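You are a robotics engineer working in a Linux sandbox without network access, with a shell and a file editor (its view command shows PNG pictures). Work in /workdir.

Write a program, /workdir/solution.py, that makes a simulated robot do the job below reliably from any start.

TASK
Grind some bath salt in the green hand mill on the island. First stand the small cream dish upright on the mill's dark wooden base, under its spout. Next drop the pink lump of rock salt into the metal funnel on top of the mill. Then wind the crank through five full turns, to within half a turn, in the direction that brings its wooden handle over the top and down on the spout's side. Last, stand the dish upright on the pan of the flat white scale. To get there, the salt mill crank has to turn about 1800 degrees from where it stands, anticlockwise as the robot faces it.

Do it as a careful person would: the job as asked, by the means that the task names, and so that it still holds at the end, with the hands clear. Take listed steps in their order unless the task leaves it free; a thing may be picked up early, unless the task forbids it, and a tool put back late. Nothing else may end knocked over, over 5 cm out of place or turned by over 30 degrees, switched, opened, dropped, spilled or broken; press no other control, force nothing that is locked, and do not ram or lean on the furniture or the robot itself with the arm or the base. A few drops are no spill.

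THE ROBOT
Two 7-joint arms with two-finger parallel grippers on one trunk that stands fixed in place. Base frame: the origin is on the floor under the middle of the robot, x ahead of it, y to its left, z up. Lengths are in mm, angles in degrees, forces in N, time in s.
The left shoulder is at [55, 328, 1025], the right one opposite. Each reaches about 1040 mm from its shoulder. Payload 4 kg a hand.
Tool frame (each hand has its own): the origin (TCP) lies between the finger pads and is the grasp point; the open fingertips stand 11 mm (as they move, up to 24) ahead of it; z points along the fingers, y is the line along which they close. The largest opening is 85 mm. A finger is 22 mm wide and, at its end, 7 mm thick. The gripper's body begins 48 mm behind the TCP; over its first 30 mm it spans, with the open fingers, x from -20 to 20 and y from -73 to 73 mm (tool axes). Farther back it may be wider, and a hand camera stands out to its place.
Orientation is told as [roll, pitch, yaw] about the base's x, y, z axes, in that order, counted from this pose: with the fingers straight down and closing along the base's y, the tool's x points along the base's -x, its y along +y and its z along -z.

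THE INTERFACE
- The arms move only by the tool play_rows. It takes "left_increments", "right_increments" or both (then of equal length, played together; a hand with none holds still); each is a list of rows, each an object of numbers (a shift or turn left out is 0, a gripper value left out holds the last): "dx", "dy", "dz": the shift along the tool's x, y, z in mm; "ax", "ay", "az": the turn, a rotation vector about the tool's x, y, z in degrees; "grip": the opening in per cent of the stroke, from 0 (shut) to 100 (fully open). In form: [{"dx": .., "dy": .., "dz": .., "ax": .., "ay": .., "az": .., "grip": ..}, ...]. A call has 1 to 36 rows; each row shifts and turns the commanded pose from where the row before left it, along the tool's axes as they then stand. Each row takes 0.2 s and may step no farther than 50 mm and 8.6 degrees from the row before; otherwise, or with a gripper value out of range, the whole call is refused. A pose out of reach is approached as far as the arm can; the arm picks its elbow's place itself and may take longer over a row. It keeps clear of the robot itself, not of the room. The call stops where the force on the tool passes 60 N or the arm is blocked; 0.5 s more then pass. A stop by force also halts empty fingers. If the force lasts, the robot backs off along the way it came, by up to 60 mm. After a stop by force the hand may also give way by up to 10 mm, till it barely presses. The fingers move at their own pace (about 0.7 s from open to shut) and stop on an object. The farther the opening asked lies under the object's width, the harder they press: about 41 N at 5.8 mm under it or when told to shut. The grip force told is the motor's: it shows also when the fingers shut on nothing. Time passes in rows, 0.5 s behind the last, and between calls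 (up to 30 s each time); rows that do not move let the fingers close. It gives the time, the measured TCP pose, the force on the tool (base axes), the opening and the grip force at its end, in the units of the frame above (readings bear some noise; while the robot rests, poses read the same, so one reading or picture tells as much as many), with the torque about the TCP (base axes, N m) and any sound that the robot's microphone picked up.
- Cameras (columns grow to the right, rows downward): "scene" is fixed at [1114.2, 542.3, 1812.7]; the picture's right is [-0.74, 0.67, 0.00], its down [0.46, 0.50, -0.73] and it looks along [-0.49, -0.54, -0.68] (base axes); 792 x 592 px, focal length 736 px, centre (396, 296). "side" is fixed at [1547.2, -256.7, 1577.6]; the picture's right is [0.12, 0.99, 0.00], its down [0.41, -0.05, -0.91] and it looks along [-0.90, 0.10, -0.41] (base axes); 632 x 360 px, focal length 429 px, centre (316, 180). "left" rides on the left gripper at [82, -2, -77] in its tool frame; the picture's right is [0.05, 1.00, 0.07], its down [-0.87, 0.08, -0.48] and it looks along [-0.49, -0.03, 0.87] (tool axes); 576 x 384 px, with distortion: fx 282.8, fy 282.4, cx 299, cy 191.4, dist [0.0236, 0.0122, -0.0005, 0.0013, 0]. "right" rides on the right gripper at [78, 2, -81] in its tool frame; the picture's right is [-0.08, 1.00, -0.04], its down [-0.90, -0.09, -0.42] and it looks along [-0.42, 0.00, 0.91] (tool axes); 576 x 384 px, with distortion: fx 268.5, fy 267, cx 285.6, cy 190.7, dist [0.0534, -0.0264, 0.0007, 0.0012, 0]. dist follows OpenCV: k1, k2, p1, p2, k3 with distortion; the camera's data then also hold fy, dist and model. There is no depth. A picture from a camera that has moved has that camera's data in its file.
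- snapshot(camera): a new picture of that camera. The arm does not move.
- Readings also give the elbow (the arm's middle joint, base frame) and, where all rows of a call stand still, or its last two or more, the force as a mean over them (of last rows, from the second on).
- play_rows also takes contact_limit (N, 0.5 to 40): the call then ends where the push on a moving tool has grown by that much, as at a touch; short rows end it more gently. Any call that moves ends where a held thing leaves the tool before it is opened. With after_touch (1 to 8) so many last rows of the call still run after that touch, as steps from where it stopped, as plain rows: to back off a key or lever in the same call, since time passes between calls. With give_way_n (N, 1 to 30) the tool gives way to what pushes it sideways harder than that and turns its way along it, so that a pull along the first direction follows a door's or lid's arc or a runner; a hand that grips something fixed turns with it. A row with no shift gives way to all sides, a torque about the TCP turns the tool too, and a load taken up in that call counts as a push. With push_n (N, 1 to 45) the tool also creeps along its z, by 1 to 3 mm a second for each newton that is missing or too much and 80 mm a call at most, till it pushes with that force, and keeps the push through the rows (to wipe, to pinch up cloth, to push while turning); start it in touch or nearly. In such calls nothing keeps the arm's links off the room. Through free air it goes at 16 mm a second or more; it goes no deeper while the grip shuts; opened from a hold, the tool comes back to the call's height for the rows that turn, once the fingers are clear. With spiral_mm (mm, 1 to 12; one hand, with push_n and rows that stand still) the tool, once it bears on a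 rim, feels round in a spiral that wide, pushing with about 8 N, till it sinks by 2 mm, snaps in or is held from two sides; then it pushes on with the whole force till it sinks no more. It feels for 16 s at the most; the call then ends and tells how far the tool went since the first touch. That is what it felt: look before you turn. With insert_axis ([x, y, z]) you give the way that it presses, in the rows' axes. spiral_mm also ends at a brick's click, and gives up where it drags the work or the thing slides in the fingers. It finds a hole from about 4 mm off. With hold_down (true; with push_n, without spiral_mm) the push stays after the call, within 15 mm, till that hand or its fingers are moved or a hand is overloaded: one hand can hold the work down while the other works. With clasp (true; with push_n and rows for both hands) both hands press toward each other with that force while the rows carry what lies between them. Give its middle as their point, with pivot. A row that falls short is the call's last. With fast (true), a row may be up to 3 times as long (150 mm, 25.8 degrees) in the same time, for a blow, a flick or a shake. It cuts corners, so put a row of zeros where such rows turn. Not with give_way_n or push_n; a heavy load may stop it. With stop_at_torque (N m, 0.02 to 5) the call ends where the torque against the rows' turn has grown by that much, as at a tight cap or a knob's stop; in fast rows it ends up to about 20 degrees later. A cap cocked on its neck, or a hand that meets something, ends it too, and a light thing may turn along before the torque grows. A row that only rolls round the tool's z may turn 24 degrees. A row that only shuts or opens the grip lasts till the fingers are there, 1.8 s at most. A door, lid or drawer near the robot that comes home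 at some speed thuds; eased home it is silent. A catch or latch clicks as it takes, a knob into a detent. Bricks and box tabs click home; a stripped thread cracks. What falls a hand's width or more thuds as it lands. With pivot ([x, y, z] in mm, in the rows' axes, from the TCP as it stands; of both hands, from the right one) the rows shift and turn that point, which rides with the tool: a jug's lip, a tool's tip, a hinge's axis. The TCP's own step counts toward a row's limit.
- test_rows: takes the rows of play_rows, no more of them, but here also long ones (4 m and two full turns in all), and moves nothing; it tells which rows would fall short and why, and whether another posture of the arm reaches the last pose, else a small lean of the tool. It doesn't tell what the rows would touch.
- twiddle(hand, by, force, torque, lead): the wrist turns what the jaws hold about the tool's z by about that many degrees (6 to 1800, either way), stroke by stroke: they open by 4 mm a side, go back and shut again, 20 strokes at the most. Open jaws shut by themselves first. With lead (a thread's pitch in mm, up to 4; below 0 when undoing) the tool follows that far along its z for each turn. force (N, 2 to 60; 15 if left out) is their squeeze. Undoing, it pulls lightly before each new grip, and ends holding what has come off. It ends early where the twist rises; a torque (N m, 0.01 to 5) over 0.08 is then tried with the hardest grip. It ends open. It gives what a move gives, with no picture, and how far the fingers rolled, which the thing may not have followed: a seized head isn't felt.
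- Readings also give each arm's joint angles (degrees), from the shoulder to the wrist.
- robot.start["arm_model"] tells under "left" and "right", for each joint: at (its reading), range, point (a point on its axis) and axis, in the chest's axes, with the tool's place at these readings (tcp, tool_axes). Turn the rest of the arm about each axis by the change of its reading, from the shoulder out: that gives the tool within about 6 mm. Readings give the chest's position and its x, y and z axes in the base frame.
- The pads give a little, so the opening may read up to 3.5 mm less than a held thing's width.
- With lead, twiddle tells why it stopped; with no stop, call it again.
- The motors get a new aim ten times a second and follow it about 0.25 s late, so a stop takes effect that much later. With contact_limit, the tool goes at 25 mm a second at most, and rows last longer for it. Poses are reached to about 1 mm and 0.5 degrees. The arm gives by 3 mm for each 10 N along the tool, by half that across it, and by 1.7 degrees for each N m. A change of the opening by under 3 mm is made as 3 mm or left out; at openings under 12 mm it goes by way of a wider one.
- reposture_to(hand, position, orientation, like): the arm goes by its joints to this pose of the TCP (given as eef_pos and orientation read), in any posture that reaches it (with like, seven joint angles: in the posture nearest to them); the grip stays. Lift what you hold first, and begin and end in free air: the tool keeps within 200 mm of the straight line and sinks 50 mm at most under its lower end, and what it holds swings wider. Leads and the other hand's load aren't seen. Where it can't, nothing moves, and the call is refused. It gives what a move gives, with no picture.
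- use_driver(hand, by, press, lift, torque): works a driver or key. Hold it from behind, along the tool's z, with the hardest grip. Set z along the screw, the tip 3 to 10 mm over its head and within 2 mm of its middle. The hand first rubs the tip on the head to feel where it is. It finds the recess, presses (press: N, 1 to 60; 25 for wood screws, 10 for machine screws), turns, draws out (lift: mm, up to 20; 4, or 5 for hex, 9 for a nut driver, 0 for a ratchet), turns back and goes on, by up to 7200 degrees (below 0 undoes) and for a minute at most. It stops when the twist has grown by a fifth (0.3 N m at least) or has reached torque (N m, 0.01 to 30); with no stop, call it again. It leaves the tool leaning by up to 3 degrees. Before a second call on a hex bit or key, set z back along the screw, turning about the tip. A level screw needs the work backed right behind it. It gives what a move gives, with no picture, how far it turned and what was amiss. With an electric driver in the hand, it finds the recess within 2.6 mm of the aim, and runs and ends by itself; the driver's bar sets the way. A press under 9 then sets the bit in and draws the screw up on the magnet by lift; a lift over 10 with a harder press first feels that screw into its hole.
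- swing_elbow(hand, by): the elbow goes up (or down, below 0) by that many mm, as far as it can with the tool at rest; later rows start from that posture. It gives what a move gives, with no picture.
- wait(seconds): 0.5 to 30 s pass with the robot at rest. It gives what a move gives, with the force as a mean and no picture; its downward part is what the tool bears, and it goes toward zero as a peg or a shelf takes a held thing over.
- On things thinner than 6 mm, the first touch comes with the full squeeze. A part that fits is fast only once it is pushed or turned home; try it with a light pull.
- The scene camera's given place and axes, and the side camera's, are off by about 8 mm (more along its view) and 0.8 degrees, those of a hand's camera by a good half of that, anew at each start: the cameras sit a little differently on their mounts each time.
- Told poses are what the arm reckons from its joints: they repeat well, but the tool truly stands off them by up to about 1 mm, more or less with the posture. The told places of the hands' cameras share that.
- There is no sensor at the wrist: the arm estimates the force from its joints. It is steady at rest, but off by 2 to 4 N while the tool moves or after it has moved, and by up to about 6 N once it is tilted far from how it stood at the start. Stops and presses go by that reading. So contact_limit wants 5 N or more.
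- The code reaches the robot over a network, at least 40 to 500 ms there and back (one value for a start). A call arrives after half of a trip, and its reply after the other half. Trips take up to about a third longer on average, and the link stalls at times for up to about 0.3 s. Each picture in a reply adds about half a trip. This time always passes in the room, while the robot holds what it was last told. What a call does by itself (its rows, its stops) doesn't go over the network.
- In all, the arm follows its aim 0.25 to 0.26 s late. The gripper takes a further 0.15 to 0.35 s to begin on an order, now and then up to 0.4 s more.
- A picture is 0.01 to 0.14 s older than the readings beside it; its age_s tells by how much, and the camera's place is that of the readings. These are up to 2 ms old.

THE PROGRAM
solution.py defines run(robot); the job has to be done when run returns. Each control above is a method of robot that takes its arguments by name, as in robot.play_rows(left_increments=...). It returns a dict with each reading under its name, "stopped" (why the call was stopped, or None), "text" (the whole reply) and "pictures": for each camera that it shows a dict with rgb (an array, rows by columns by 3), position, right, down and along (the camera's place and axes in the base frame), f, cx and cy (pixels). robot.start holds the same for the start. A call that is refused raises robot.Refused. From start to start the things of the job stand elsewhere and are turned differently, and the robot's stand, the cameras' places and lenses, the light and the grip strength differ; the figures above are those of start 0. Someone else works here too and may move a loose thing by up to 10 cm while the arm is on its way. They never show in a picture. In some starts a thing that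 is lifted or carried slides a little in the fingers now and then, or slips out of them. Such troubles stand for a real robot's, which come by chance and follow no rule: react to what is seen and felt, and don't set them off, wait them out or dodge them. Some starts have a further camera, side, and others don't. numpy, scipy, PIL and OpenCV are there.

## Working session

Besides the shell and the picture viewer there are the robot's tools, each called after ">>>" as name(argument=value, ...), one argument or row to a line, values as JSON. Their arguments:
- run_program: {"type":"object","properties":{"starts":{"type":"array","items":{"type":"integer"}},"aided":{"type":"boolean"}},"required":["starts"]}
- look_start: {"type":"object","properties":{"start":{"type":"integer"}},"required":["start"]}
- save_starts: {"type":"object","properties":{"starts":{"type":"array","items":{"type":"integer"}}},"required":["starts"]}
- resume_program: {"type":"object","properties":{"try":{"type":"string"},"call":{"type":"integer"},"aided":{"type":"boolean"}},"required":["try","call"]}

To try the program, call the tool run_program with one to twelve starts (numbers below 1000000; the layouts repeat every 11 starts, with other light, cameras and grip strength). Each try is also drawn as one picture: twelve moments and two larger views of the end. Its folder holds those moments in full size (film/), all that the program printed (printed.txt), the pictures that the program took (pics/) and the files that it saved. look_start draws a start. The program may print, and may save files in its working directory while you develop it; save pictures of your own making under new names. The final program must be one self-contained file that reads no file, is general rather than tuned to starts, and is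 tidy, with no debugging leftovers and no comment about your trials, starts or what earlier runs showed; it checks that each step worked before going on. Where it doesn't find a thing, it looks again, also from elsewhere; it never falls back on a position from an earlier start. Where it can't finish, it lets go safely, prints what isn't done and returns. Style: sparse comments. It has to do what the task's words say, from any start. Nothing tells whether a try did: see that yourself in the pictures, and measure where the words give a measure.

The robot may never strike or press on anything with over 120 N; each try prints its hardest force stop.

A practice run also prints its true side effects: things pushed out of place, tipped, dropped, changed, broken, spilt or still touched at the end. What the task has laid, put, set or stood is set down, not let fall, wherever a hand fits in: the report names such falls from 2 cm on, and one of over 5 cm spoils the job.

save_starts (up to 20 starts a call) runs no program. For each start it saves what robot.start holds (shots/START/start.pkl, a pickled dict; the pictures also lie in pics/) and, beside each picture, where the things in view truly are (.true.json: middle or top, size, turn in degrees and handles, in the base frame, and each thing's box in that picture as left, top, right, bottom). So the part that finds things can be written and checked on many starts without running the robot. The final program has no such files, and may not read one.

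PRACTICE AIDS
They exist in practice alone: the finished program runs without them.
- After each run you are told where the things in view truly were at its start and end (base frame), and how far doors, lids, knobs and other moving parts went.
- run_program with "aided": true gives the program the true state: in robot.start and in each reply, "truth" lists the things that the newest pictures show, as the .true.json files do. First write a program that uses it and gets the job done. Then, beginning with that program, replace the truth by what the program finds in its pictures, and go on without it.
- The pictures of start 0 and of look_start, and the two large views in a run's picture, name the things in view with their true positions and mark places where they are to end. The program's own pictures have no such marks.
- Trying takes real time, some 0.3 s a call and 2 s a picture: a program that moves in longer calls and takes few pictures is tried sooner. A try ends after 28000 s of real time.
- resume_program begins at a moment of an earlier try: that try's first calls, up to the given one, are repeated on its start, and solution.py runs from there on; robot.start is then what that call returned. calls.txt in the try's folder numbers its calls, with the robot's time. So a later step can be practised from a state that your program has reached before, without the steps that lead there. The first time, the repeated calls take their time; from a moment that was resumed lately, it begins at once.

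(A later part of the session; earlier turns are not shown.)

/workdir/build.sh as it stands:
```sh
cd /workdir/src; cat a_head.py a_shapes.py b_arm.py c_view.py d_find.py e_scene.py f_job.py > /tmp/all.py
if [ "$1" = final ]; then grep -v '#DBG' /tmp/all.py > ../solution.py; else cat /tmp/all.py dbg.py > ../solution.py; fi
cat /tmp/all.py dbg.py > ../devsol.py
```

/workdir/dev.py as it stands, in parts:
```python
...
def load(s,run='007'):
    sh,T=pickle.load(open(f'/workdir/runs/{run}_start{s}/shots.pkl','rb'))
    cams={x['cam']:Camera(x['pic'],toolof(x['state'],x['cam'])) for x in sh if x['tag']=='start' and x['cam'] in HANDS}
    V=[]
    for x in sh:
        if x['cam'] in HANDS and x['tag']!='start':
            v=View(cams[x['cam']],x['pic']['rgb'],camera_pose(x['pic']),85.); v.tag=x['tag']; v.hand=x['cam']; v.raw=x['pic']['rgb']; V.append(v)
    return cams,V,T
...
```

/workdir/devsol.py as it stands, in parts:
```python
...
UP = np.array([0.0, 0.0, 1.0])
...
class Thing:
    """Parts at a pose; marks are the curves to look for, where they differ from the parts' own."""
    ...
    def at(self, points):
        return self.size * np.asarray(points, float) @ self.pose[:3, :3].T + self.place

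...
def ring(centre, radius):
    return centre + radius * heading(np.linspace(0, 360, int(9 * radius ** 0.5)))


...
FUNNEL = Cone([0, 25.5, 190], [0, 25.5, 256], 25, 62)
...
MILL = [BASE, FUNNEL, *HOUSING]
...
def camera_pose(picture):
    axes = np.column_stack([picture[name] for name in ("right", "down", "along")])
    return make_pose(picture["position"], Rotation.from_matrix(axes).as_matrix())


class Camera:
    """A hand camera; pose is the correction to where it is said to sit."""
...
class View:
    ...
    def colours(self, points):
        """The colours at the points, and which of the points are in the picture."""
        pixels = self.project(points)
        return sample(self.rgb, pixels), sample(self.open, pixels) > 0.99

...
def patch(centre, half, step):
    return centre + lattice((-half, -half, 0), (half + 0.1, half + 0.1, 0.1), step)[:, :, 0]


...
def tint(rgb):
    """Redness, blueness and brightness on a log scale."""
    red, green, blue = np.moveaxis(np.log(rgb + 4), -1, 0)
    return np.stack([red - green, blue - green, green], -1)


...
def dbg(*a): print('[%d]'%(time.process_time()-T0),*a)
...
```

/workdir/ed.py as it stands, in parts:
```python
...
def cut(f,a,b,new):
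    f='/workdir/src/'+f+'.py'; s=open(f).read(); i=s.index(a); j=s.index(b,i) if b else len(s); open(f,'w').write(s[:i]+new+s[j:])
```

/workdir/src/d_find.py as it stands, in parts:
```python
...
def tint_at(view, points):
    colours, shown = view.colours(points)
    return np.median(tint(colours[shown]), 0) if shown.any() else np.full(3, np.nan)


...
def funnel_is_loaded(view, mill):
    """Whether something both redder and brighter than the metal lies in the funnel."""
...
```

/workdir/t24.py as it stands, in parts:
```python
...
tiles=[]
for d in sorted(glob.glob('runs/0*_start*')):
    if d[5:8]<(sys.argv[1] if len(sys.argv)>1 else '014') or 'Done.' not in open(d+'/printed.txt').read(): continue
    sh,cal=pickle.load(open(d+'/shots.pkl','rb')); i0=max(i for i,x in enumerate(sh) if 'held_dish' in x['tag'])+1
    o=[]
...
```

```bash
cd /workdir; cat src/e_scene.py
```

```text
# ---------------------------------------------------------------- the island

SWEEPS = (((48, 10, -28), 14, 36, 96), ((68, 30, -8), 4, 46, 112), ((60, 22, -12, -45), 22, 28, 84))


class Scene:
    """What is known of the island and its things, and the looking that keeps it current."""

    def __init__(self, driver):
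        self.driver = driver
        self.cameras = {hand: Camera(*driver.first_pictures[hand]) for hand in HANDS}
        self.views = []
        self.fixed = [Box([300, -2000, 0], [2000, 2000, WORKTOP + 280])]
        self.mill = self.crank = self.scale = self.dish = self.lump = self.worktop = self.clutter = None

    def solids(self, *without):
        known = [self.mill, self.crank, self.scale, self.dish, self.lump, self.clutter, *self.fixed]
        return [solid for solid in known if solid and solid not in without]

    def snap(self, hand):
        self.driver.rest()
        picture = self.driver.robot.snapshot(camera=hand)["pictures"][hand]
        self.views.append(View(self.cameras[hand], picture["rgb"], camera_pose(picture), self.driver.opening(hand)))
        dbg_view(self, hand, picture)  #DBG
        return self.views[-1]

    def look(self, target, distance, side=UP, hands=HANDS):
        """A view of the target from as near to that side as a hand gets, in a list; none if no hand gets there."""
        azimuth, slope, roll, farther = combinations(range(0, 360, 20), range(4, 55, 10), range(-90, 91, 30), (1, 1.3))
        eyes = (shift(target) @ turn(UP, azimuth) @ turn([0, 1, 0], slope) @ shift(np.outer(farther * distance, UP))
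                @ turn([1, 1, 0], 180) @ turn(UP, roll) @ turn([1, 0, 0], -7))
        off = np.degrees(np.arccos(unit(place_of(eyes) - target) @ unit(side))) + 60 * (farther - 1)
        spots = ring(target + 5 * UP, 25)[::6]
        off += 60 * np.mean([~in_sight(spot + 0 * place_of(eyes), place_of(eyes), [self.mill]) for spot in spots], 0)
        wide = [grown(self.solids(), 30)]
        options = []
        for hand in hands:
            joints, cost = self.driver.strain(hand, eyes @ np.linalg.inv(self.cameras[hand].mount), wide, STROKE)
            cost = cost + off / 4 + np.abs(joints - self.driver.joints(hand)).sum(-1) / 80
            options += [(cost[i], hand, joints[i]) for i in ranked(cost, 20)[::7]]
        for _, hand, joints in sorted(options, key=lambda option: option[0]):
            try:
                self.driver.go(hand, joints, self.solids())
            except NoWay:
                continue
            if self.driver.opening(hand) < STROKE - 5:
                self.driver.grip(hand, STROKE)
            return [self.snap(hand)]
        return []

    def sweep(self, facings, lean, elbow, wrist):
        for hand, sign in zip(HANDS, (1, -1)):
            for facing in facings:
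                self.driver.go(hand, self.driver.arms[hand].posture(sign * facing, lean, elbow, wrist), self.solids())
                self.snap(hand)

    def explore(self):
        """Corrects the cameras and finds everything."""
        pads = []
        for sweep in SWEEPS:
            self.sweep(*sweep)
            pads = pads or [pad_sighting(camera, [view for view in self.views if view.camera is camera])
                            for camera in self.cameras.values()]
            self.mill = self.mill or find_mill(self.views)
            self.scale = self.mill and find_scale(self.views, self.mill.place[2])
            if self.scale:
                break
        else:
            raise Trouble(f"the {'scale' if self.mill else 'mill'} is not to be seen")
        self.map_island()
        for hand in HANDS[::-1]:
            self.look_at_mill([hand])
        self.look(self.scale.at(PAN - [60, 0, 0]), 360)
        spreads = {camera: [3, 3, 3, 0.4, 0.4, 0.4, 0] for camera in self.cameras.values()}
        spreads.update({thing: [5, 5, 5, 0, 0, 2, 1.5] for thing in (self.mill, self.scale)})
        fit(pads + list(itertools.product(self.views, (self.mill, self.scale))), spreads, (6, 4, 3, 3, 2, 2, 1.5), [self.mill])
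        self.map_island()
        self.crank = find_crank(self.views[-5:], self.mill) or self.crank
        self.spot_dish(self.views, self.ground())
        self.locate_dish()
        self.spot_lump(self.views)
        self.locate_lump()
        self.fixed.pop()
        self.clutter = Clutter(self.views, self.worktop, self.solids(*self.fixed))
        dbg_scene(self)  #DBG

    def map_island(self):
        """The top, the rail and the appliances behind it and past the scale; last, a layer for things not yet mapped."""
        rail = find_rail(self.views, self.scale)
        rail.pose[2, 3] = self.mill.place[2]
        self.worktop = find_worktop(self.views, rail, self.mill)
        (left, front, _), (right, back, _) = self.worktop.parts[0].ends
        blocks = [(left, front, -4), (left, back, 162), (0, back - 45, 162), (left + 400, 70, 400),
                  (right + 10, front, 160), (right + 380, front, 260), (left, front, 85)]
        self.fixed = [Thing([Box([x, y, -900], [2000, 2000, top])], rail.pose) for x, y, top in blocks]
        self.crank = self.crank or Thing([SWEEP], self.mill.pose @ shift(SHAFT))

    def ground(self, near=None, half=0):
        """A grid of places on whatever would bear a thing there: all over the worktop, or near a point."""
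        low, high = self.worktop.parts[0].ends
        places = self.worktop.at(lattice(low, high, 3)[:, :, 0]) if near is None else patch(near, half, 3)
        places[..., 2] = self.worktop.place[2]
        for thing, top in ((self.mill, STAND[2]), (self.scale, PAN[2])):
            places[thing(places + 8 * UP) < 0, 2] += thing.size * top
        return places

    def free_places(self, thing):
        """Places on the worktop with room for the thing, near to both arms."""
        places = self.ground()[::8, ::8].reshape(-1, 3)
        room = np.minimum(distance_to(self.solids(thing, self.fixed[0]), places + 12 * UP), 90)
        inland = self.worktop(places[:, None] + ring(-30 * UP, 60)).max(-1) < 0
        stretch = np.max([norm(places - arm.shoulder) for arm in self.driver.arms.values()], 0)
        cost = np.where((room > 62) & inland & (norm(places - thing.place) > 80), stretch - 3 * room, np.inf)
        for _ in range(5):
            for i in ranked(cost, 1):
                yield places[i]
                cost[norm(places - places[i]) < 80] = np.inf

    def look_at_mill(self, hands=HANDS):
        sides = np.array([[0.2, -1, 1.1], [1, 0.4, 1.1]]) @ self.mill.pose[:3, :3].T
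        return [view for side in sides for view in self.look(self.mill.at([15, 15, 140]), 400, side, hands)]

    def search(self, thing, distance=270):
        """Views of where a thing last was, from several sides, and then of the whole worktop."""
        low, high = self.worktop.parts[0].ends * [1, 1, 0]
        if thing:
            yield self.look(thing.place, distance)
            for azimuth in (180, 90, 270):
                yield self.look(thing.place, distance + 60, 1.2 * UP + heading(azimuth))
        for x in np.linspace(low[0] + 130, high[0] - 200, 4):
            yield self.look(self.worktop.at([x, (low[1] + high[1]) / 2, 0]), 420)

    def spot_dish(self, views, places):
        dish = find_dish(views, places, [self.mill], self.scale.at(PAN))
        self.dish = dish or self.dish
        return dish

    def locate_dish(self):
        if not any(views and self.spot_dish(views, self.ground()) for views in self.search(self.dish)):
            raise Trouble("the dish is not to be seen standing upright")

    def spot_lump(self, views):
        lump = find_lump(views, self.ground(), [self.mill, self.crank, self.dish])
        self.lump = lump or self.lump
        return lump

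    def locate_lump(self):
        if not any(views and self.spot_lump(views) for views in self.search(self.lump)):
            raise Trouble("the lump is not to be seen")

    def lump_is_in(self):
        if self.mill.local(self.lump.place)[2] < FUNNEL.a[2]:
            return False
        for side in (UP, 5 * UP + heading(180)):
            views = self.look(self.mill.at(FUNNEL.b), 220, side)
            self.spot_mill(views)
            if any(funnel_is_loaded(view, self.mill) for view in views):
                return True
        return False

    def under_spout(self, views):
        self.spot_mill(views)
        return self.mill.at(STAND)

    def on_pan(self, views):
        self.spot_scale(views)
        return self.scale.at(PAN)

    def spot_mill(self, views):
        mill = find_again(views, self.mill, MILL_MARKS, [self.dish])
        self.mill = mill or self.mill
        return mill

    def locate_mill(self):
        """Measures the mill and its crank anew."""
        views = self.look_at_mill()
        for azimuth in (180, 60, 300):
            crank = views and self.spot_mill(views) and find_crank(views, self.mill)
            if crank:
                self.crank = crank
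                return
            views += self.look(self.mill.at(SHAFT), 450, 1.5 * UP + heading(azimuth))
        raise Trouble("the mill and its crank are not to be seen")

    def spot_scale(self, views):
        scale = find_again(views, self.scale, SCALE_MARKS, [self.dish])
        self.scale = scale or self.scale
        return scale

    def locate_scale(self):
        if not any(views and self.spot_scale(views) for views in self.search(self.scale, 340)):
            raise Trouble("the scale is not to be seen")
```

```bash
cd /workdir; cat src/d_find.py
```

```text
# ---------------------------------------------------------------- finding things

WORKTOP = 900.0  # the usual height; the search starts there
ROOM = lattice((100, -1200, 0), (1200, 900, 1), 4)[:, :, 0]


def patch(centre, half, step):
    return centre + lattice((-half, -half, 0), (half + 0.1, half + 0.1, 0.1), step)[:, :, 0]


def peaks(scores, count, width):
    """Indices of the highest local maxima above zero."""
    found = np.argwhere((scores == ndimage.maximum_filter(scores, width)) & (scores > 0))
    return sorted(map(tuple, found), key=lambda index: -scores[index])[:count]


def tint(rgb):
    """Redness, blueness and brightness on a log scale."""
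    red, green, blue = np.moveaxis(np.log(rgb + 4), -1, 0)
    return np.stack([red - green, blue - green, green], -1)


def tint_at(view, points):
    colours, shown = view.colours(points)
    return np.median(tint(colours[shown]), 0) if shown.any() else np.full(3, np.nan)


def best_pose(views, marks, poses):
    poses = poses.reshape(-1, 4, 4)
    return poses[sum(view.support(marks, poses) for view in views).argmax()]


def ring_map(view, centres, radius):
    shown, scores = sample(np.ones_like(view.open), view.project(centres)) > 0, np.zeros(centres.shape[:-1])
    if shown.any():
        scores[shown] = view.support([radius * 1.01 * heading(np.linspace(0, 360, 23))], shift(centres[shown]))
    return np.maximum(scores, 0)


def pad_sighting(camera, views):
    """Corrects a camera by where it sees its own open fingers."""
    view = View(camera, np.mean([view.rgb for view in views], 0), camera.mount)
    pads = Thing([], np.eye(4), PAD_MARKS)
    across = np.arange(-15, 16, 1.5)
    errors = combinations(across, across, np.arange(-30, 31, 1.5)).T @ view.pose[:3, :3].T
    camera.pose = camera.pose @ shift(-place_of(best_pose([view], PAD_MARKS, shift(errors))) @ view.pose[:3, :3])
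    fit([(view, pads)], {camera: [3, 3, 3, 0, 0, 0, 0]})
    return view, pads


def find_mill(views):
    centres = ROOM + (WORKTOP + FUNNEL.b[2]) * UP
    scores = sum(blur(ndimage.maximum_filter(ring_map(view, centres, FUNNEL.radii[1]), 5) ** 3, 1) for view in views)
    nearby = shift(combinations(*[range(-8, 9, 4)] * 2, range(-18, 19, 6)).T)[:, None]
    found = []
    for index in peaks(scores, 14, 15):
        poses = shift(centres[index]) @ nearby @ turn(UP, np.arange(0, 360, 5)) @ shift(-FUNNEL.b)
        near = [view for view in views if view.shows(centres[index] - np.outer([0, 120, 240], UP))]
        support = sum((view.support(MILL_MARKS, poses) for view in near), np.zeros(poses.shape[:2]))
        for (yaw,) in peaks(support.max(0), 3, 9):
            mill = Thing(MILL, poses[support[:, yaw].argmax(), yaw])
            fit([(view, mill) for view in near], {mill: [8, 8, 8, 0, 0, 5, 1]}, (6, 4, 3))
            found.append((agreement(near, mill, play=4), mill))
        if strongest(found, 0.5):
            break
    dbg('mill', np.round([100 * f[0] for f in found]))  #DBG
    return strongest(found, 0.43)


def strongest(found, least):
    score, thing = max(found, key=lambda pair: pair[0], default=(0, None))
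    return thing if score > least else None


def find_again(views, thing, marks, screens=()):
    """The thing where it was, or where it has been moved to nearby."""
    poses = thing.pose @ shift(patch(0 * UP, 112, 7))[:, :, None] @ turn(UP, np.arange(-30, 31, 5))
    views, found = [view for view in views if view.shows(ring(thing.place, 70)) > 0.3], []
    for pose, handicap in ((thing.pose, 0), (None, 0.08)) if views else ():
        near = thing.moved(best_pose(views, marks, poses) if pose is None else pose)
        fit([(view, near) for view in views], {near: [4, 4, 0, 0, 0, 2, 0]}, screens=screens)
        found.append((agreement(views, near, screens) - handicap, near))
        dbg('again', round(found[-1][0], 2), near.place - thing.place)  #DBG
        if strongest(found, 0.48):
            break
    return strongest(found, 0.33)


def find_crank(views, mill):
    hub = make_pose(mill.at(SHAFT), mill.pose[:3, :3])
    cranks = [Thing(CRANK, hub @ turn([1, 0, 0], angle), size=mill.size) for angle in range(0, 360, 3)]
    crank = max(cranks, key=lambda crank: agreement(views, crank, [mill]))
    fit([(view, crank) for view in views], {crank: [0, 0, 0, 3, 0, 0, 0]}, (3, 2, 1.5), [mill])
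    dbg('crank', round(agreement(views, crank, [mill]), 2))  #DBG
    return strongest([(agreement(views, crank, [mill]), crank)], 0.25)


def find_scale(views, table):
    """Tries the outline, display and key of the scale wherever a wide pale patch lies."""
    centres, found = ROOM + (table + PAN[2]) * UP, []
    scores = np.zeros(centres.shape[:2])
    for view in views:
        colours, shown = view.colours(centres)
        blue = np.log(colours[..., 2] + 30)
        around = blur(blue * shown, 30) / np.maximum(blur(shown, 30), 1e-3)
        scores += blur(np.maximum(ndimage.minimum_filter((blue - around) * shown, 17), 0), 5)
    for index in peaks(scores, 8, 25):
        near = [view for view in views if view.shows(ring(centres[index], 60)) > 0.5]
        if near:
            poses = shift(patch(centres[index], 48, 6))[:, :, None] @ turn(UP, np.arange(0, 180, 5))
            pose = best_pose(near, rectangle([0, 0, 0], SCALE[0].ends[1, :2], 45), poses) @ shift(-PAN * UP)
            for flip in (0, 180):
                scale = Thing(SCALE, pose @ turn(UP, flip), SCALE_MARKS)
                fit([(view, scale) for view in near], {scale: [8, 8, 1, 0, 0, 5, 2]}, (4, 3, 2))
                found.append((agreement(near, scale, play=4), scale))
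    dbg('scale', np.round([100 * f[0] for f in found]))  #DBG
    return strongest(found, 0.52)


def find_rail(views, scale):
    """The socket rail that runs along the island behind the scale."""
    yaw, back = combinations(np.arange(-30, 31, 1.0), range(130, 400, 4))
    poses = scale.pose @ turn(UP, yaw) @ shift(np.outer(back, [0, 1, 0]))
    rail = Thing(RAIL, best_pose(views, RAIL_MARKS, poses), RAIL_MARKS)
    fit([(view, rail) for view in views], {rail: [0, 5, 2, 0, 0, 1, 0]}, (4, 3, 2))
    return rail


def find_dish(views, centres, screens, pan):
    """The upright dish, standing on one of the given places. On the white pan its rim is faint, so its colour counts."""
    found, rims = [], centres + RIM * UP
    scores = sum(blur(ndimage.maximum_filter(ring_map(view, rims, RIM[0]), 3) ** 3, 1) for view in views)
    for index in peaks(scores * (distance_to(screens, rims) > 0), 6, 7):
        dish = Thing(DISH, shift(centres[index]), DISH_MARKS)
        inside, around = dish.at(ring(30 * UP, 28)), dish.at(ring(0 * UP, 70))
        near = [view for view in views if view.shows(inside, screens) > 0.6]
        if near:
            fit([(view, dish) for view in near], {dish: [8, 8, 0, 0, 0, 0, 2]}, (4, 3, 2), screens)
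            red, blue, bright = np.mean([tint_at(view, inside) - tint_at(view, around) for view in near], 0)
            if red > -0.3 and bright > -0.3 and abs(dish.size - 1) < 0.08:
                cream_on_white = blue < -0.04 and norm(dish.place - pan) < 40
                found.append((agreement(near, dish, screens) + 0.22 * cream_on_white, dish))
    dbg('dish', np.round([100 * f[0] for f in found]))  #DBG
    return strongest(found, 0.42)


def find_held_dish(view, dish, tool):
    """The dish in the fingers, where it may have slid or swung."""
    x, z, swing = combinations(range(-16, 17, 2), range(-6, 15, 2), range(-30, 31, 2))
    pinch = tool @ shift(12 * UP)
    poses = pinch @ shift(np.column_stack([x, 0 * x, z])) @ turn([0, 1, 0], swing) @ np.linalg.inv(pinch) @ dish.pose
    support = view.support([dish.size * DISH_MARKS[0]], poses) * (1 - np.abs(swing) / 200 - np.abs(z) / 100)
    held = dish.moved(poses[support.argmax()])
    fit([(view, held)], {held: [2, 2, 2, 2, 2, 0, 0]}, (4, 3, 2))
    dbg('held', round(agreement([view], held), 2), held.place - dish.place, 'tilt', round(tilt_of(held.pose), 1))  #DBG
    return strongest([(agreement([view], held), held)], 0.25)


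def lump_map(view, centres):
    """How much bluer than the even surface around it a lump-sized spot is, if it is hardly less red or bright."""
    colours, shown = view.colours(centres)
    tints = blur(tint(colours), 1)
    spokes = np.round(24 / norm(centres[0, 1, :2] - centres[0, 0, :2]) * heading(np.arange(0, 360, 30))[:, :2])
    middle, high = np.sort([np.roll(tints, spoke, (0, 1)) for spoke in spokes.astype(int)], 0)[[6, 8]]
    red, _, bright = np.moveaxis(tints - middle, -1, 0)
    return shown * (red > -0.3) * (bright > -0.15) * np.clip((tints - high)[..., 1], 0, 0.2), shown


def trace_lump(view, centre):
    """The middle of a lump-sized outline around the spot, the share of it that shows, and the share that shows pink."""
    spokes, radii = heading(np.arange(0, 360, 15)), np.arange(4, 25, 0.5)
    for _ in range(4):
        colours, shown = view.colours(centre + spokes[:, None] * radii[:, None])
        tints = tint(colours)
        contrast = shown[:, 8:] * norm((tints[:, :-8] - tints[:, 8:]) * [1, 1, 0.3])
        edge = radii[4 + contrast.argmax(1)]
        radius = np.median(edge)
        centre = centre + 1.5 * np.mean(spokes * np.clip(edge - radius, -5, 5)[:, None], 0)
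    red, blue, bright = np.moveaxis(np.median(tints[:, :8], (0, 1)) - tints[:, -10], -1, 0)
    outline = contrast.max(1) * (np.abs(edge - radius) < 5) * (9 < radius < 17)
    crisp = outline > np.hypot(red, blue) * min(0.5, 200 / norm(view.eye - centre))
    return centre, np.mean(outline > 0.07), np.mean(crisp & (blue > 0.05) & (red > -0.3) & (bright > -0.1))


def find_lump(views, centres, screens):
    centres = centres - LUMP[0].a
    scores, seen = np.sum([lump_map(view, centres) for view in views], 0)
    scores = blur(scores / (seen + 0.5) ** 0.7, 1) * (distance_to(screens, centres) > 6)
    found = []
    for index in peaks(scores, 8, 9):
        near = [view for view in views if view.shows(ring(centres[index], 18), screens) > 0.85]
        if near:
            centre, _, pink = trace_lump(min(near, key=lambda view: norm(view.eye - centres[index])), centres[index])
            found.append((pink + scores[index], Thing(LUMP, shift(centre))))
    dbg('lump', [(t.place[:2].round().tolist(), round(100 * s)) for s, t in sorted(found, key=lambda f: -f[0])[:2]])  #DBG
    return strongest(found, 0.9)


def funnel_is_loaded(view, mill):
    """Whether something both redder and brighter than the metal lies in the funnel."""
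    inside = tint(view.colours(mill.at(patch(FUNNEL.a + 18 * UP, 28, 1)))[0])
    metal = tint(view.colours(mill.at(ring(FUNNEL.b - 15 * UP, 52)))[0])
    red = inside[..., 0] - np.percentile(metal[:, 0], 25)
    bright = inside[..., 2] - np.percentile(inside[..., 2], 35)
    pink = ndimage.binary_opening((red > 0.025) & (bright > 0.3), iterations=4)
    dbg('funnel', pink.sum(), round(np.percentile(red[bright > 0.3], 70), 2) if (bright > 0.3).any() else 0)  #DBG
    return pink.sum() > 80


def find_worktop(views, rail, mill):
    """The part of the island's top in front of the rail, from its end by the mill to just past the scale."""
    near, far = rail.local(mill.place), np.array([SCALE[0].ends[1, 0] + 40, RAIL[0].ends[0, 1], 0])
    corner = np.array([0.0, 0.0, -200.0])
    for axis, low, high in ((0, (near[0] - 350, -380), (near[0] + 20, -50)), (1, (near[0], -650), (0, -340))):
        cells, steps = lattice((*low, 0), (*high, 1), 4)[:, :, 0], 0
        for view in views:
            (outer, a), (inner, b) = (view.colours(rail.at(cells + k * np.eye(3)[axis])) for k in (-8, 8))
            clear = a & b & in_sight(rail.at(cells), view.eye, [mill])
            steps += np.sum(clear * np.clip(np.log((inner[..., 0] + 20) / (outer[..., 0] + 20)), -1, 1), 1 - axis)
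        corner[axis] = low[axis] + 4 * ndimage.gaussian_filter1d(steps, 1.5).argmax()
    return Thing([Box(corner, far)], rail.pose)


def pieces(mask, least):
    labels = ndimage.label(ndimage.binary_fill_holes(mask), np.ones((3, 3)))[0]
    return [labels == label for label, area in enumerate(np.bincount(labels.ravel())) if label and area >= least]


class Clutter:
    """Whatever else stands on the worktop, taken to be the taller the wider it is."""

    STEP = 5.0

    def __init__(self, views, worktop, known):
        self.worktop = worktop
        self.low, self.high = worktop.parts[0].ends * [1, 1, 0] + [[-50, -50, 0], [50, 50, 180]]
        self.ground = worktop.at(lattice(self.low, self.high, self.STEP)[:, :, 0])
        cells = self.ground + 18 * UP
        unknown = (distance_to(known, cells) > 18) & (worktop(self.ground - 30 * UP) < -15)
        other, edgy, total = np.full((3, *unknown.shape), 1e-6) * [[[0]], [[1]], [[1]]]
        for view in views:
            colours, shown = view.colours(cells)
            shown[shown] = in_sight(cells[shown] + 3 * UP, view.eye, known)
            if (shown & unknown).sum() > 500:
                red, blue, bright = np.moveaxis(tint(colours) - np.median(tint(colours[shown & unknown]), 0), -1, 0)
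                weight = shown * unit(view.eye - cells)[..., 2] ** 6
                other += weight * ((red - blue < -0.17) & (bright < 0) | (bright < -0.8))
                edgy += weight * norm(sample(view.grain, view.project(cells)))
                total += weight
        self.tops = np.where(total < 0.01, 3 * unknown - 1, -1)
        for piece in pieces(unknown & (edgy > 0.38 * total), 80):
            self.tops[piece] = 3
        for piece in pieces(ndimage.binary_opening(unknown & (other > 0.4 * total), iterations=2), 30):
            self.tops[piece] = min(5 + ndimage.distance_transform_edt(piece).max(), 15)
        filled = np.arange(self.high[2] / self.STEP) <= self.tops[..., None]
        self.distance = self.STEP * (ndimage.distance_transform_edt(~filled) - 1)

    def __call__(self, points):
        local = self.worktop.local(points)
        index = np.moveaxis((local - self.low) / self.STEP, -1, 0)
        beyond = norm(local - np.clip(local, self.low, self.high))
        return ndimage.map_coordinates(self.distance, index, order=1, mode="nearest") + beyond
```

```bash
cd /workdir; export OMP_NUM_THREADS=1 OPENBLAS_NUM_THREADS=1; sh build.sh; python3 t17.py 015
```

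```text
015_start45 a458/454/445/381/331/278 a0/0/0/0/0/0 a0/0/0/0/0/0
015_start47 a474/474/466/454/432/380 a0/0/0/0/0/0 a0/0/0/0/0/0
015_start49 a221/192/181/169/142/131 a0/0/0/0/0/0 a0/0/0/0/0/0
015_start51 a304/285/218/184/165/91 a0/0/0/0/0/0 a0/0/0/0/0/0
017_start41 a504/485/475/442/434/434
017_start42 a733/660/648/627/579/408
017_start43 a376/371/308/194/191/188
017_start44 a525/511/454/450/414/384
017_start46 a420/408/402/389/385/373
017_start48 a423/397/391/364/358/336
017_start50 a571/542/508/478/448/342
017_start52 a508/508/508/508/508/498
017_start53 a457/456/455/449/449/449
017_start54 a580/523/469/460/450/446
017_start55 a565/544/480/476/473/467
017_start56 a486/464/448/387/375/348
018_start0
018_start1 a0/0/0/0/0/0 a0/0/0/0/0/0 a602/602/602/602/602/602
018_start2
018_start7 a0/0/0/0/0/0 a0/0/0/0/0/0
018_start8 a0/0/0/0/0/0 a0/0/0/0/0/0 a384/384/327/309/291/231
018_start9 a630/622/549/522/421/412
019_start10 a0/0/0/0/0/0 a0/0/0/0/0/0 a578/560/544/537/519/498
019_start2 a0/0/0/0/0/0 a0/0/0/0/0/0 a448/440/438/435/427/424
019_start3 a0/0/0/0/0/0 a0/0/0/0/0/0 a0/0/0/0/0/0 a0/0/0/0/0/0 a0/0/0/0/0/0 a0/0/0/0/0/0
019_start4 a542/534/525/521/510/507
019_start5 a0/0/0/0/0/0 a0/0/0/0/0/0 a438/417/388/380/364/350
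019_start7 a0/0/0/0/0/0 a0/0/0/0/0/0 a0/0/0/0/0/0 a0/0/0/0/0/0 a68/68/68/0/0/0 a0/0/0/0/0/0 a0/0/0/0/0/0 a0/0/0/0/0/0
```

View /workdir/v/a.png

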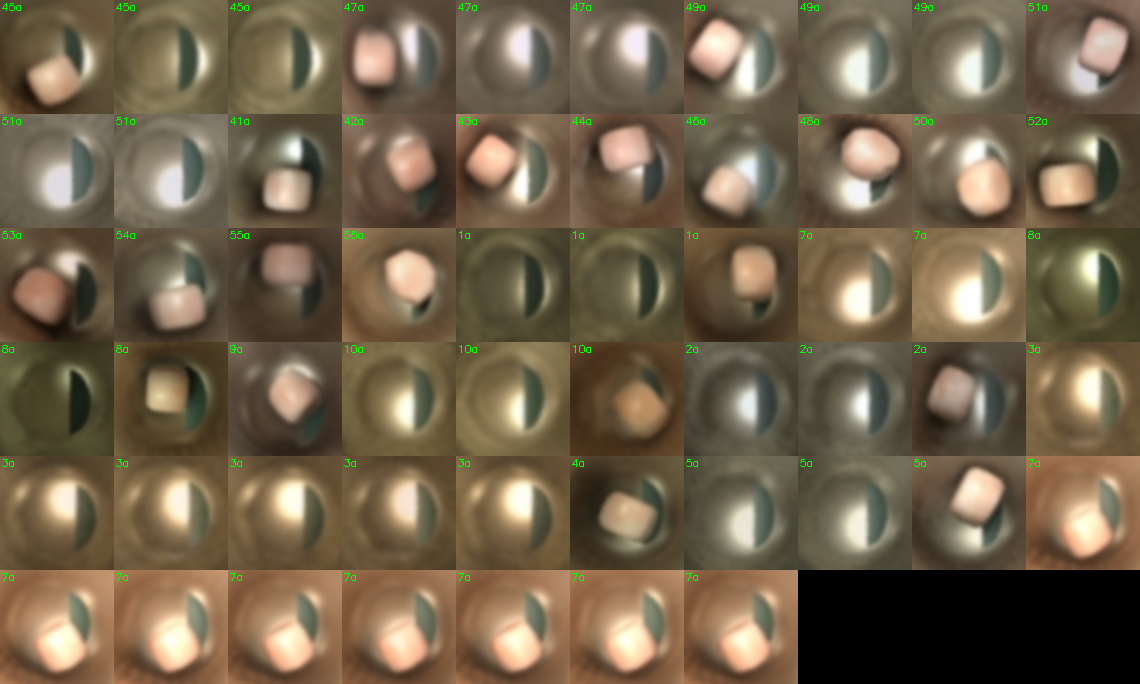

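```bash
cd /workdir; export OMP_NUM_THREADS=1 OPENBLAS_NUM_THREADS=1; cat > t25.py <<'E'
import glob,pickle,sys
from devsol import *
out=[]
for d in sorted(glob.glob('runs/0*_start*')):
    try: sh,cal=pickle.load(open(d+'/shots.pkl','rb'))
    except Exception: continue
    for i,x in enumerate(sh):
        if 'lump_is_in' not in x.get('tag',''): continue
        try:
            c=Camera(x['pic'],x['tool']); c.pose=cal[x['cam']]; view=View(c,x['pic']['rgb'],camera_pose(x['pic']),x['opening'])
            p,k=sh[min(i+1,len(sh)-1)]['things']['mill']; mill=Thing(MILL,p,None,k)
        except Exception as e: print(d,e); continue
        rgb=view.colours(mill.at(patch(FUNNEL.a + 18 * UP, 28, 1)))[0]
        big=view.colours(mill.at(patch(FUNNEL.a + 18 * UP, 45, 1)))[0]
        metal=view.colours(mill.at(ring(FUNNEL.b - 15 * UP, 52)))[0]
        out.append((d[5:],i,rgb,metal,big))
pickle.dump(out,open('funnels.pkl','wb')); print(len(out))
E
python3 t25.py; cat > t26.py <<'E'
import pickle,sys
from devsol import *
out=pickle.load(open('funnels.pkl','rb'))
tiles=[]
for n,(d,i,rgb,metal,big) in enumerate(out):
    inside=tint(rgb); red=inside[...,0]-np.percentile(tint(metal)[:,0],25)
    m=cv2.applyColorMap(np.clip(128+red*800,0,255).astype(np.uint8),cv2.COLORMAP_JET)[...,::-1].copy()
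    m[rgb[...,0]>=250]=255
    t=np.hstack([rgb.clip(0,255).astype(np.uint8),m]).copy(); cv2.putText(t,f"{n}",(1,10),0,.35,(0,255,0)); tiles.append(t)
while len(tiles)%11: tiles.append(0*tiles[0])
cv2.imwrite('v/a.png',np.vstack([np.hstack(tiles[i:i+11]) for i in range(0,len(tiles),11)])[...,::-1])
print([(n,o[0]) for n,o in enumerate(out) if n==0 or out[n-1][0]!=o[0]])
print(out[-1][2][41,20:42:3].round())
E
python3 t26.py
```

```text
83
[(0, '011_start34'), (1, '011_start35'), (13, '011_start37'), (16, '014_start36'), (19, '014_start38'), (20, '014_start39'), (23, '014_start40'), (26, '015_start45'), (29, '015_start47'), (32, '015_start49'), (35, '015_start51'), (38, '017_start41'), (39, '017_start42'), (40, '017_start43'), (41, '017_start44'), (42, '017_start46'), (43, '017_start48'), (44, '017_start50'), (45, '017_start52'), (46, '017_start53'), (47, '017_start54'), (48, '017_start55'), (49, '017_start56'), (50, '018_start1'), (53, '018_start7'), (55, '018_start8'), (58, '018_start9'), (59, '019_start10'), (62, '019_start2'), (65, '019_start3'), (71, '019_start4'), (72, '019_start5'), (75, '019_start7')]
[[203. 144. 112.]
 [251. 185. 145.]
 [255. 207. 163.]
 [255. 227. 185.]
 [255. 234. 192.]
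 [254. 218. 177.]
 [255. 202. 162.]
 [222. 165. 132.]]
```

View /workdir/v/a.png

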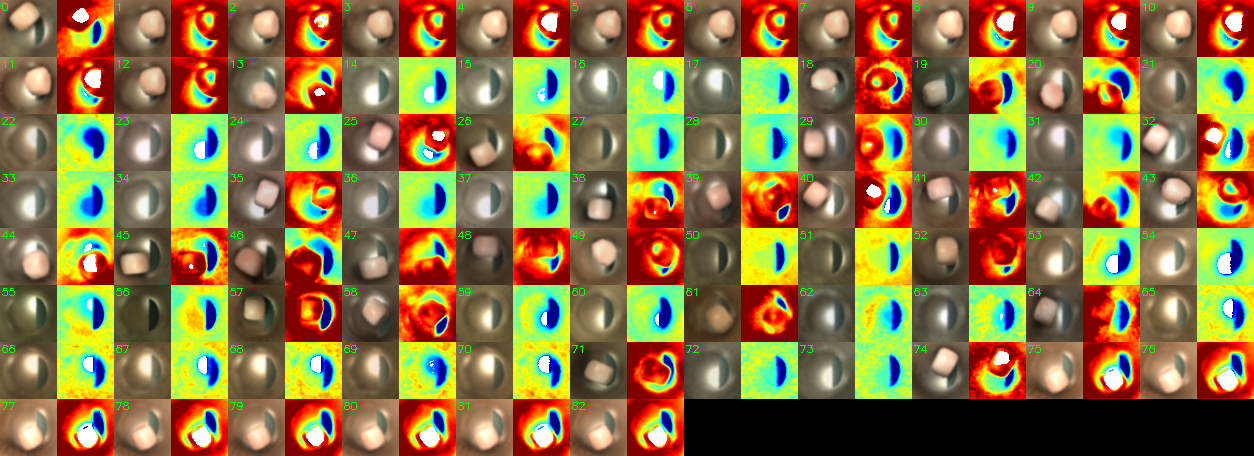

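```bash
cd /workdir; export OMP_NUM_THREADS=1 OPENBLAS_NUM_THREADS=1; cat > t27.py <<'E'
import pickle,sys
from devsol import *
out=pickle.load(open('funnels.pkl','rb'))
empty={14,15,16,17,21,22,23,24,27,28,30,31,33,34,36,37,50,51,53,54,55,56,59,60,62,63,65,66,67,68,69,70,72,73}
for mp in (25,50):
  for q in (60,75,85,92):
    s=np.array([np.percentile(tint(o[2])[...,0],q)-np.percentile(tint(o[3])[:,0],mp) for o in out])
    e=np.array([n in empty for n in range(len(out))])
    print(mp,q,'empty max',np.sort(s[e])[-4:].round(3),'loaded min',np.sort(s[~e])[:5].round(3),'median',np.median(s[~e]).round(3))
E
python3 t27.py
```

```text
25 60 empty max [0. 0. 0. 0.] loaded min [0.1 0.1 0.1 0.1 0.1] median 0.128
25 75 empty max [0. 0. 0. 0.] loaded min [0.1 0.1 0.1 0.1 0.1] median 0.152
25 85 empty max [0.  0.  0.1 0.1] loaded min [0.1 0.1 0.1 0.1 0.1] median 0.171
25 92 empty max [0.1 0.1 0.1 0.1] loaded min [0.1 0.2 0.2 0.2 0.2] median 0.193
50 60 empty max [0. 0. 0. 0.] loaded min [0.  0.1 0.1 0.1 0.1] median 0.115
50 75 empty max [0. 0. 0. 0.] loaded min [0.1 0.1 0.1 0.1 0.1] median 0.139
50 85 empty max [0. 0. 0. 0.] loaded min [0.1 0.1 0.1 0.1 0.1] median 0.161
50 92 empty max [0. 0. 0. 0.] loaded min [0.1 0.1 0.1 0.2 0.2] median 0.178
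```

```bash
cd /workdir; export OMP_NUM_THREADS=1 OPENBLAS_NUM_THREADS=1; sed -i 's/^out=pickle/np.set_printoptions(precision=3)\nout=pickle/; s/(60,75,85,92)/(75,85,90,95)/' t27.py; python3 t27.py
```

```text
25 75 empty max [0.042 0.043 0.043 0.045] loaded min [0.095 0.097 0.103 0.104 0.106] median 0.152
25 85 empty max [0.047 0.048 0.05  0.05 ] loaded min [0.123 0.132 0.142 0.143 0.144] median 0.171
25 90 empty max [0.051 0.051 0.053 0.053] loaded min [0.133 0.156 0.158 0.159 0.159] median 0.186
25 95 empty max [0.057 0.058 0.059 0.059] loaded min [0.145 0.167 0.169 0.17  0.171] median 0.206
50 75 empty max [0.022 0.024 0.026 0.026] loaded min [0.081 0.084 0.089 0.093 0.095] median 0.139
50 85 empty max [0.029 0.03  0.032 0.033] loaded min [0.111 0.127 0.127 0.13  0.133] median 0.161
50 90 empty max [0.034 0.035 0.035 0.037] loaded min [0.12  0.144 0.145 0.147 0.147] median 0.174
50 95 empty max [0.039 0.042 0.043 0.044] loaded min [0.132 0.155 0.155 0.156 0.16 ] median 0.188
```

```bash
cd /workdir; python3 - <<'E'
from ed import *
cut('d_find','def funnel_is_loaded','def find_worktop','''def funnel_is_loaded(view, mill):
    """Whether the bottom of the funnel shows pink: the lump itself, or its glow on the metal."""
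    colours, shown = view.colours(mill.at(patch(FUNNEL.a + 18 * UP, 28, 1)))
    redder = tint(colours)[..., 0] - tint_at(view, mill.at(ring(FUNNEL.b - 15 * UP, 52)))[0]
    dbg('funnel', round(np.mean(shown & (redder > 0.07)), 2), round(shown.mean(), 2))  #DBG
    return np.mean(shown & (redder > 0.07)) > 0.1


''')
E
cat ed.py; sed -n '/def funnel_is_loaded/,/def find_worktop/p' src/d_find.py; grep -n -E "STEP|Trouble|lump \[|SCENE" runs/019_start3/printed.txt | grep -v PIC | cut -c1-330 | head -40; cat src/x3.py
```

```text
def sub(f,*pairs):
    f='/workdir/src/'+f+'.py'; s=open(f).read()
    for a,b in zip(pairs[::2],pairs[1::2]):
        assert s.count(a)==1,(f,a,s.count(a)); s=s.replace(a,b)
    open(f,'w').write(s)
def cut(f,a,b,new):
    f='/workdir/src/'+f+'.py'; s=open(f).read(); i=s.index(a); j=s.index(b,i) if b else len(s); open(f,'w').write(s[:i]+new+s[j:])
def funnel_is_loaded(view, mill):
    """Whether the bottom of the funnel shows pink: the lump itself, or its glow on the metal."""
    colours, shown = view.colours(mill.at(patch(FUNNEL.a + 18 * UP, 28, 1)))
    redder = tint(colours)[..., 0] - tint_at(view, mill.at(ring(FUNNEL.b - 15 * UP, 52)))[0]
    dbg('funnel', round(np.mean(shown & (redder > 0.07)), 2), round(shown.mean(), 2))  #DBG
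    return np.mean(shown & (redder > 0.07)) > 0.1


def find_worktop(views, rail, mill):
1:[0] STEP survey 0
45:[15] lump [([448.0, -553.0], 128), ([327.0, -703.0], 45)]
48:[15] lump [([450.0, -553.0], 115), ([251.0, -713.0], 31)]
49:SCENE mill [ 697.8 -356.4  891.1] 147.4 1.0; SCENE crank [ 676.2 -390.1 1043. ] 147.4 1.0; SCENE dish [ 540.3 -506.1  891.1] 0.0 1.004; SCENE lump [ 450.4 -553.3  901.1] 0.0 1.0; SCENE scale [ 300.  -955.2  890.8] -128.9 1.003; SCENE worktop [  487.6 -1106.4   891.1] -129.2 1.0; [array([-6.6, -4.4,  6. ]), array([-3.6,  0.3, 
50:[17] STEP dish_under_spout 0
63:Trouble INJECTED ('dish_under_spout', 'lift') [547.8, -451.4, 981.3]
64:Trouble: the right arm stopped (left the tool).
67:[22] STEP dish_under_spout 1
88:Trouble INJECTED ('dish_under_spout', 'carry') [493.6, -414.8, 987.8]
89:Trouble: the right arm stopped (left the tool).
92:[35] STEP dish_under_spout 2
103:Trouble: the dish is no longer where it was.
104:[41] STEP dish_under_spout 3
134:[52] STEP lump_in_funnel 0
144:Trouble INJECTED ('lump_in_funnel', 'lift') [449.0, -549.8, 978.3]
145:Trouble: the right arm stopped (left the tool).
148:[52] STEP lump_in_funnel 1
152:[53] lump [([448.0, -553.0], 114), ([326.0, -825.0], 27)]
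164:Trouble INJECTED ('lump_in_funnel', 'carry') [594.3, -427.6, 1213.7]
165:Trouble: the right arm stopped (left the tool).
168:Trouble: the right arm stopped (out of reach).
169:[57] STEP lump_in_funnel 3
181:[59] lump [([299.0, -738.0], 27), ([314.0, -721.0], 22)]
184:[59] lump [([339.0, -696.0], 49), ([600.0, -377.0], 20)]
189:[60] lump [([175.0, -968.0], 51), ([337.0, -699.0], 45)]
193:[60] lump []
196:[61] lump [([670.0, -639.0], 43), ([701.0, -781.0], 12)]
199:[62] lump [([372.0, -866.0], 25), ([628.0, -343.0], 9)]
202:[62] lump [([336.0, -696.0], 56), ([635.0, -365.0], 24)]
205:[63] lump [([608.0, -763.0], 57), ([426.0, -912.0], 56)]
206:Trouble: the lump is not to be seen.
207:[63] STEP lump_in_funnel 4
218:[64] lump [([295.0, -741.0], 34)]
221:[64] lump [([314.0, -724.0], 44), ([335.0, -700.0], 38)]
226:[65] lump [([178.0, -967.0], 59), ([337.0, -699.0], 40)]
230:[65] lump [([648.0, -305.0], 15)]
233:[66] lump [([736.0, -441.0], 50), ([669.0, -641.0], 20)]
236:[67] lump [([628.0, -342.0], 50), ([718.0, -418.0], 34)]
239:[67] lump [([337.0, -695.0], 55), ([320.0, -1077.0], 45)]
242:[67] lump [([606.0, -764.0], 53), ([226.0, -895.0], 53)]

# practice only: lets things go on the way, to exercise the recovery
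_run=run
def run(robot):
    import sys
    rng=np.random.default_rng(int(robot.start['pictures']['left']['f']*1000))
    todo={('dish_under_spout','lift'),('dish_under_spout','carry'),('lump_in_funnel','lift'),('lump_in_funnel','carry'),('dish_on_scale','lift')}
    play=Driver.play
    def faulty(self,hand,rows,**o):
        f=sys._getframe(1); names=set()
        while f: names.add(f.f_code.co_name); f=f.f_back
        hit=[t for t in todo if set(t)<=names]
        if not hit: return play(self,hand,rows,**o)
        todo.discard(hit[0]); lump='lump' in hit[0][0]
        k=len(rows) if hit[0][1]=='lift' else max(1,int(len(rows)*rng.uniform(.1,.7)))
        play(self,hand,rows[:k],**o)
        play(self,hand,[{'grip':45 if lump else 30},{},{},{}]); play(self,hand,[{'dz':-20},{'dz':-10},{'grip':11.8 if lump else 0},{},{},{},{}])
        print('Trouble INJECTED',hit[0],self.state[hand+'_eef_pos'])
        self.state=dict(self.state,stopped='left the tool')
    Driver.play=faulty
    try: _run(robot)
    finally: Driver.play=play
```

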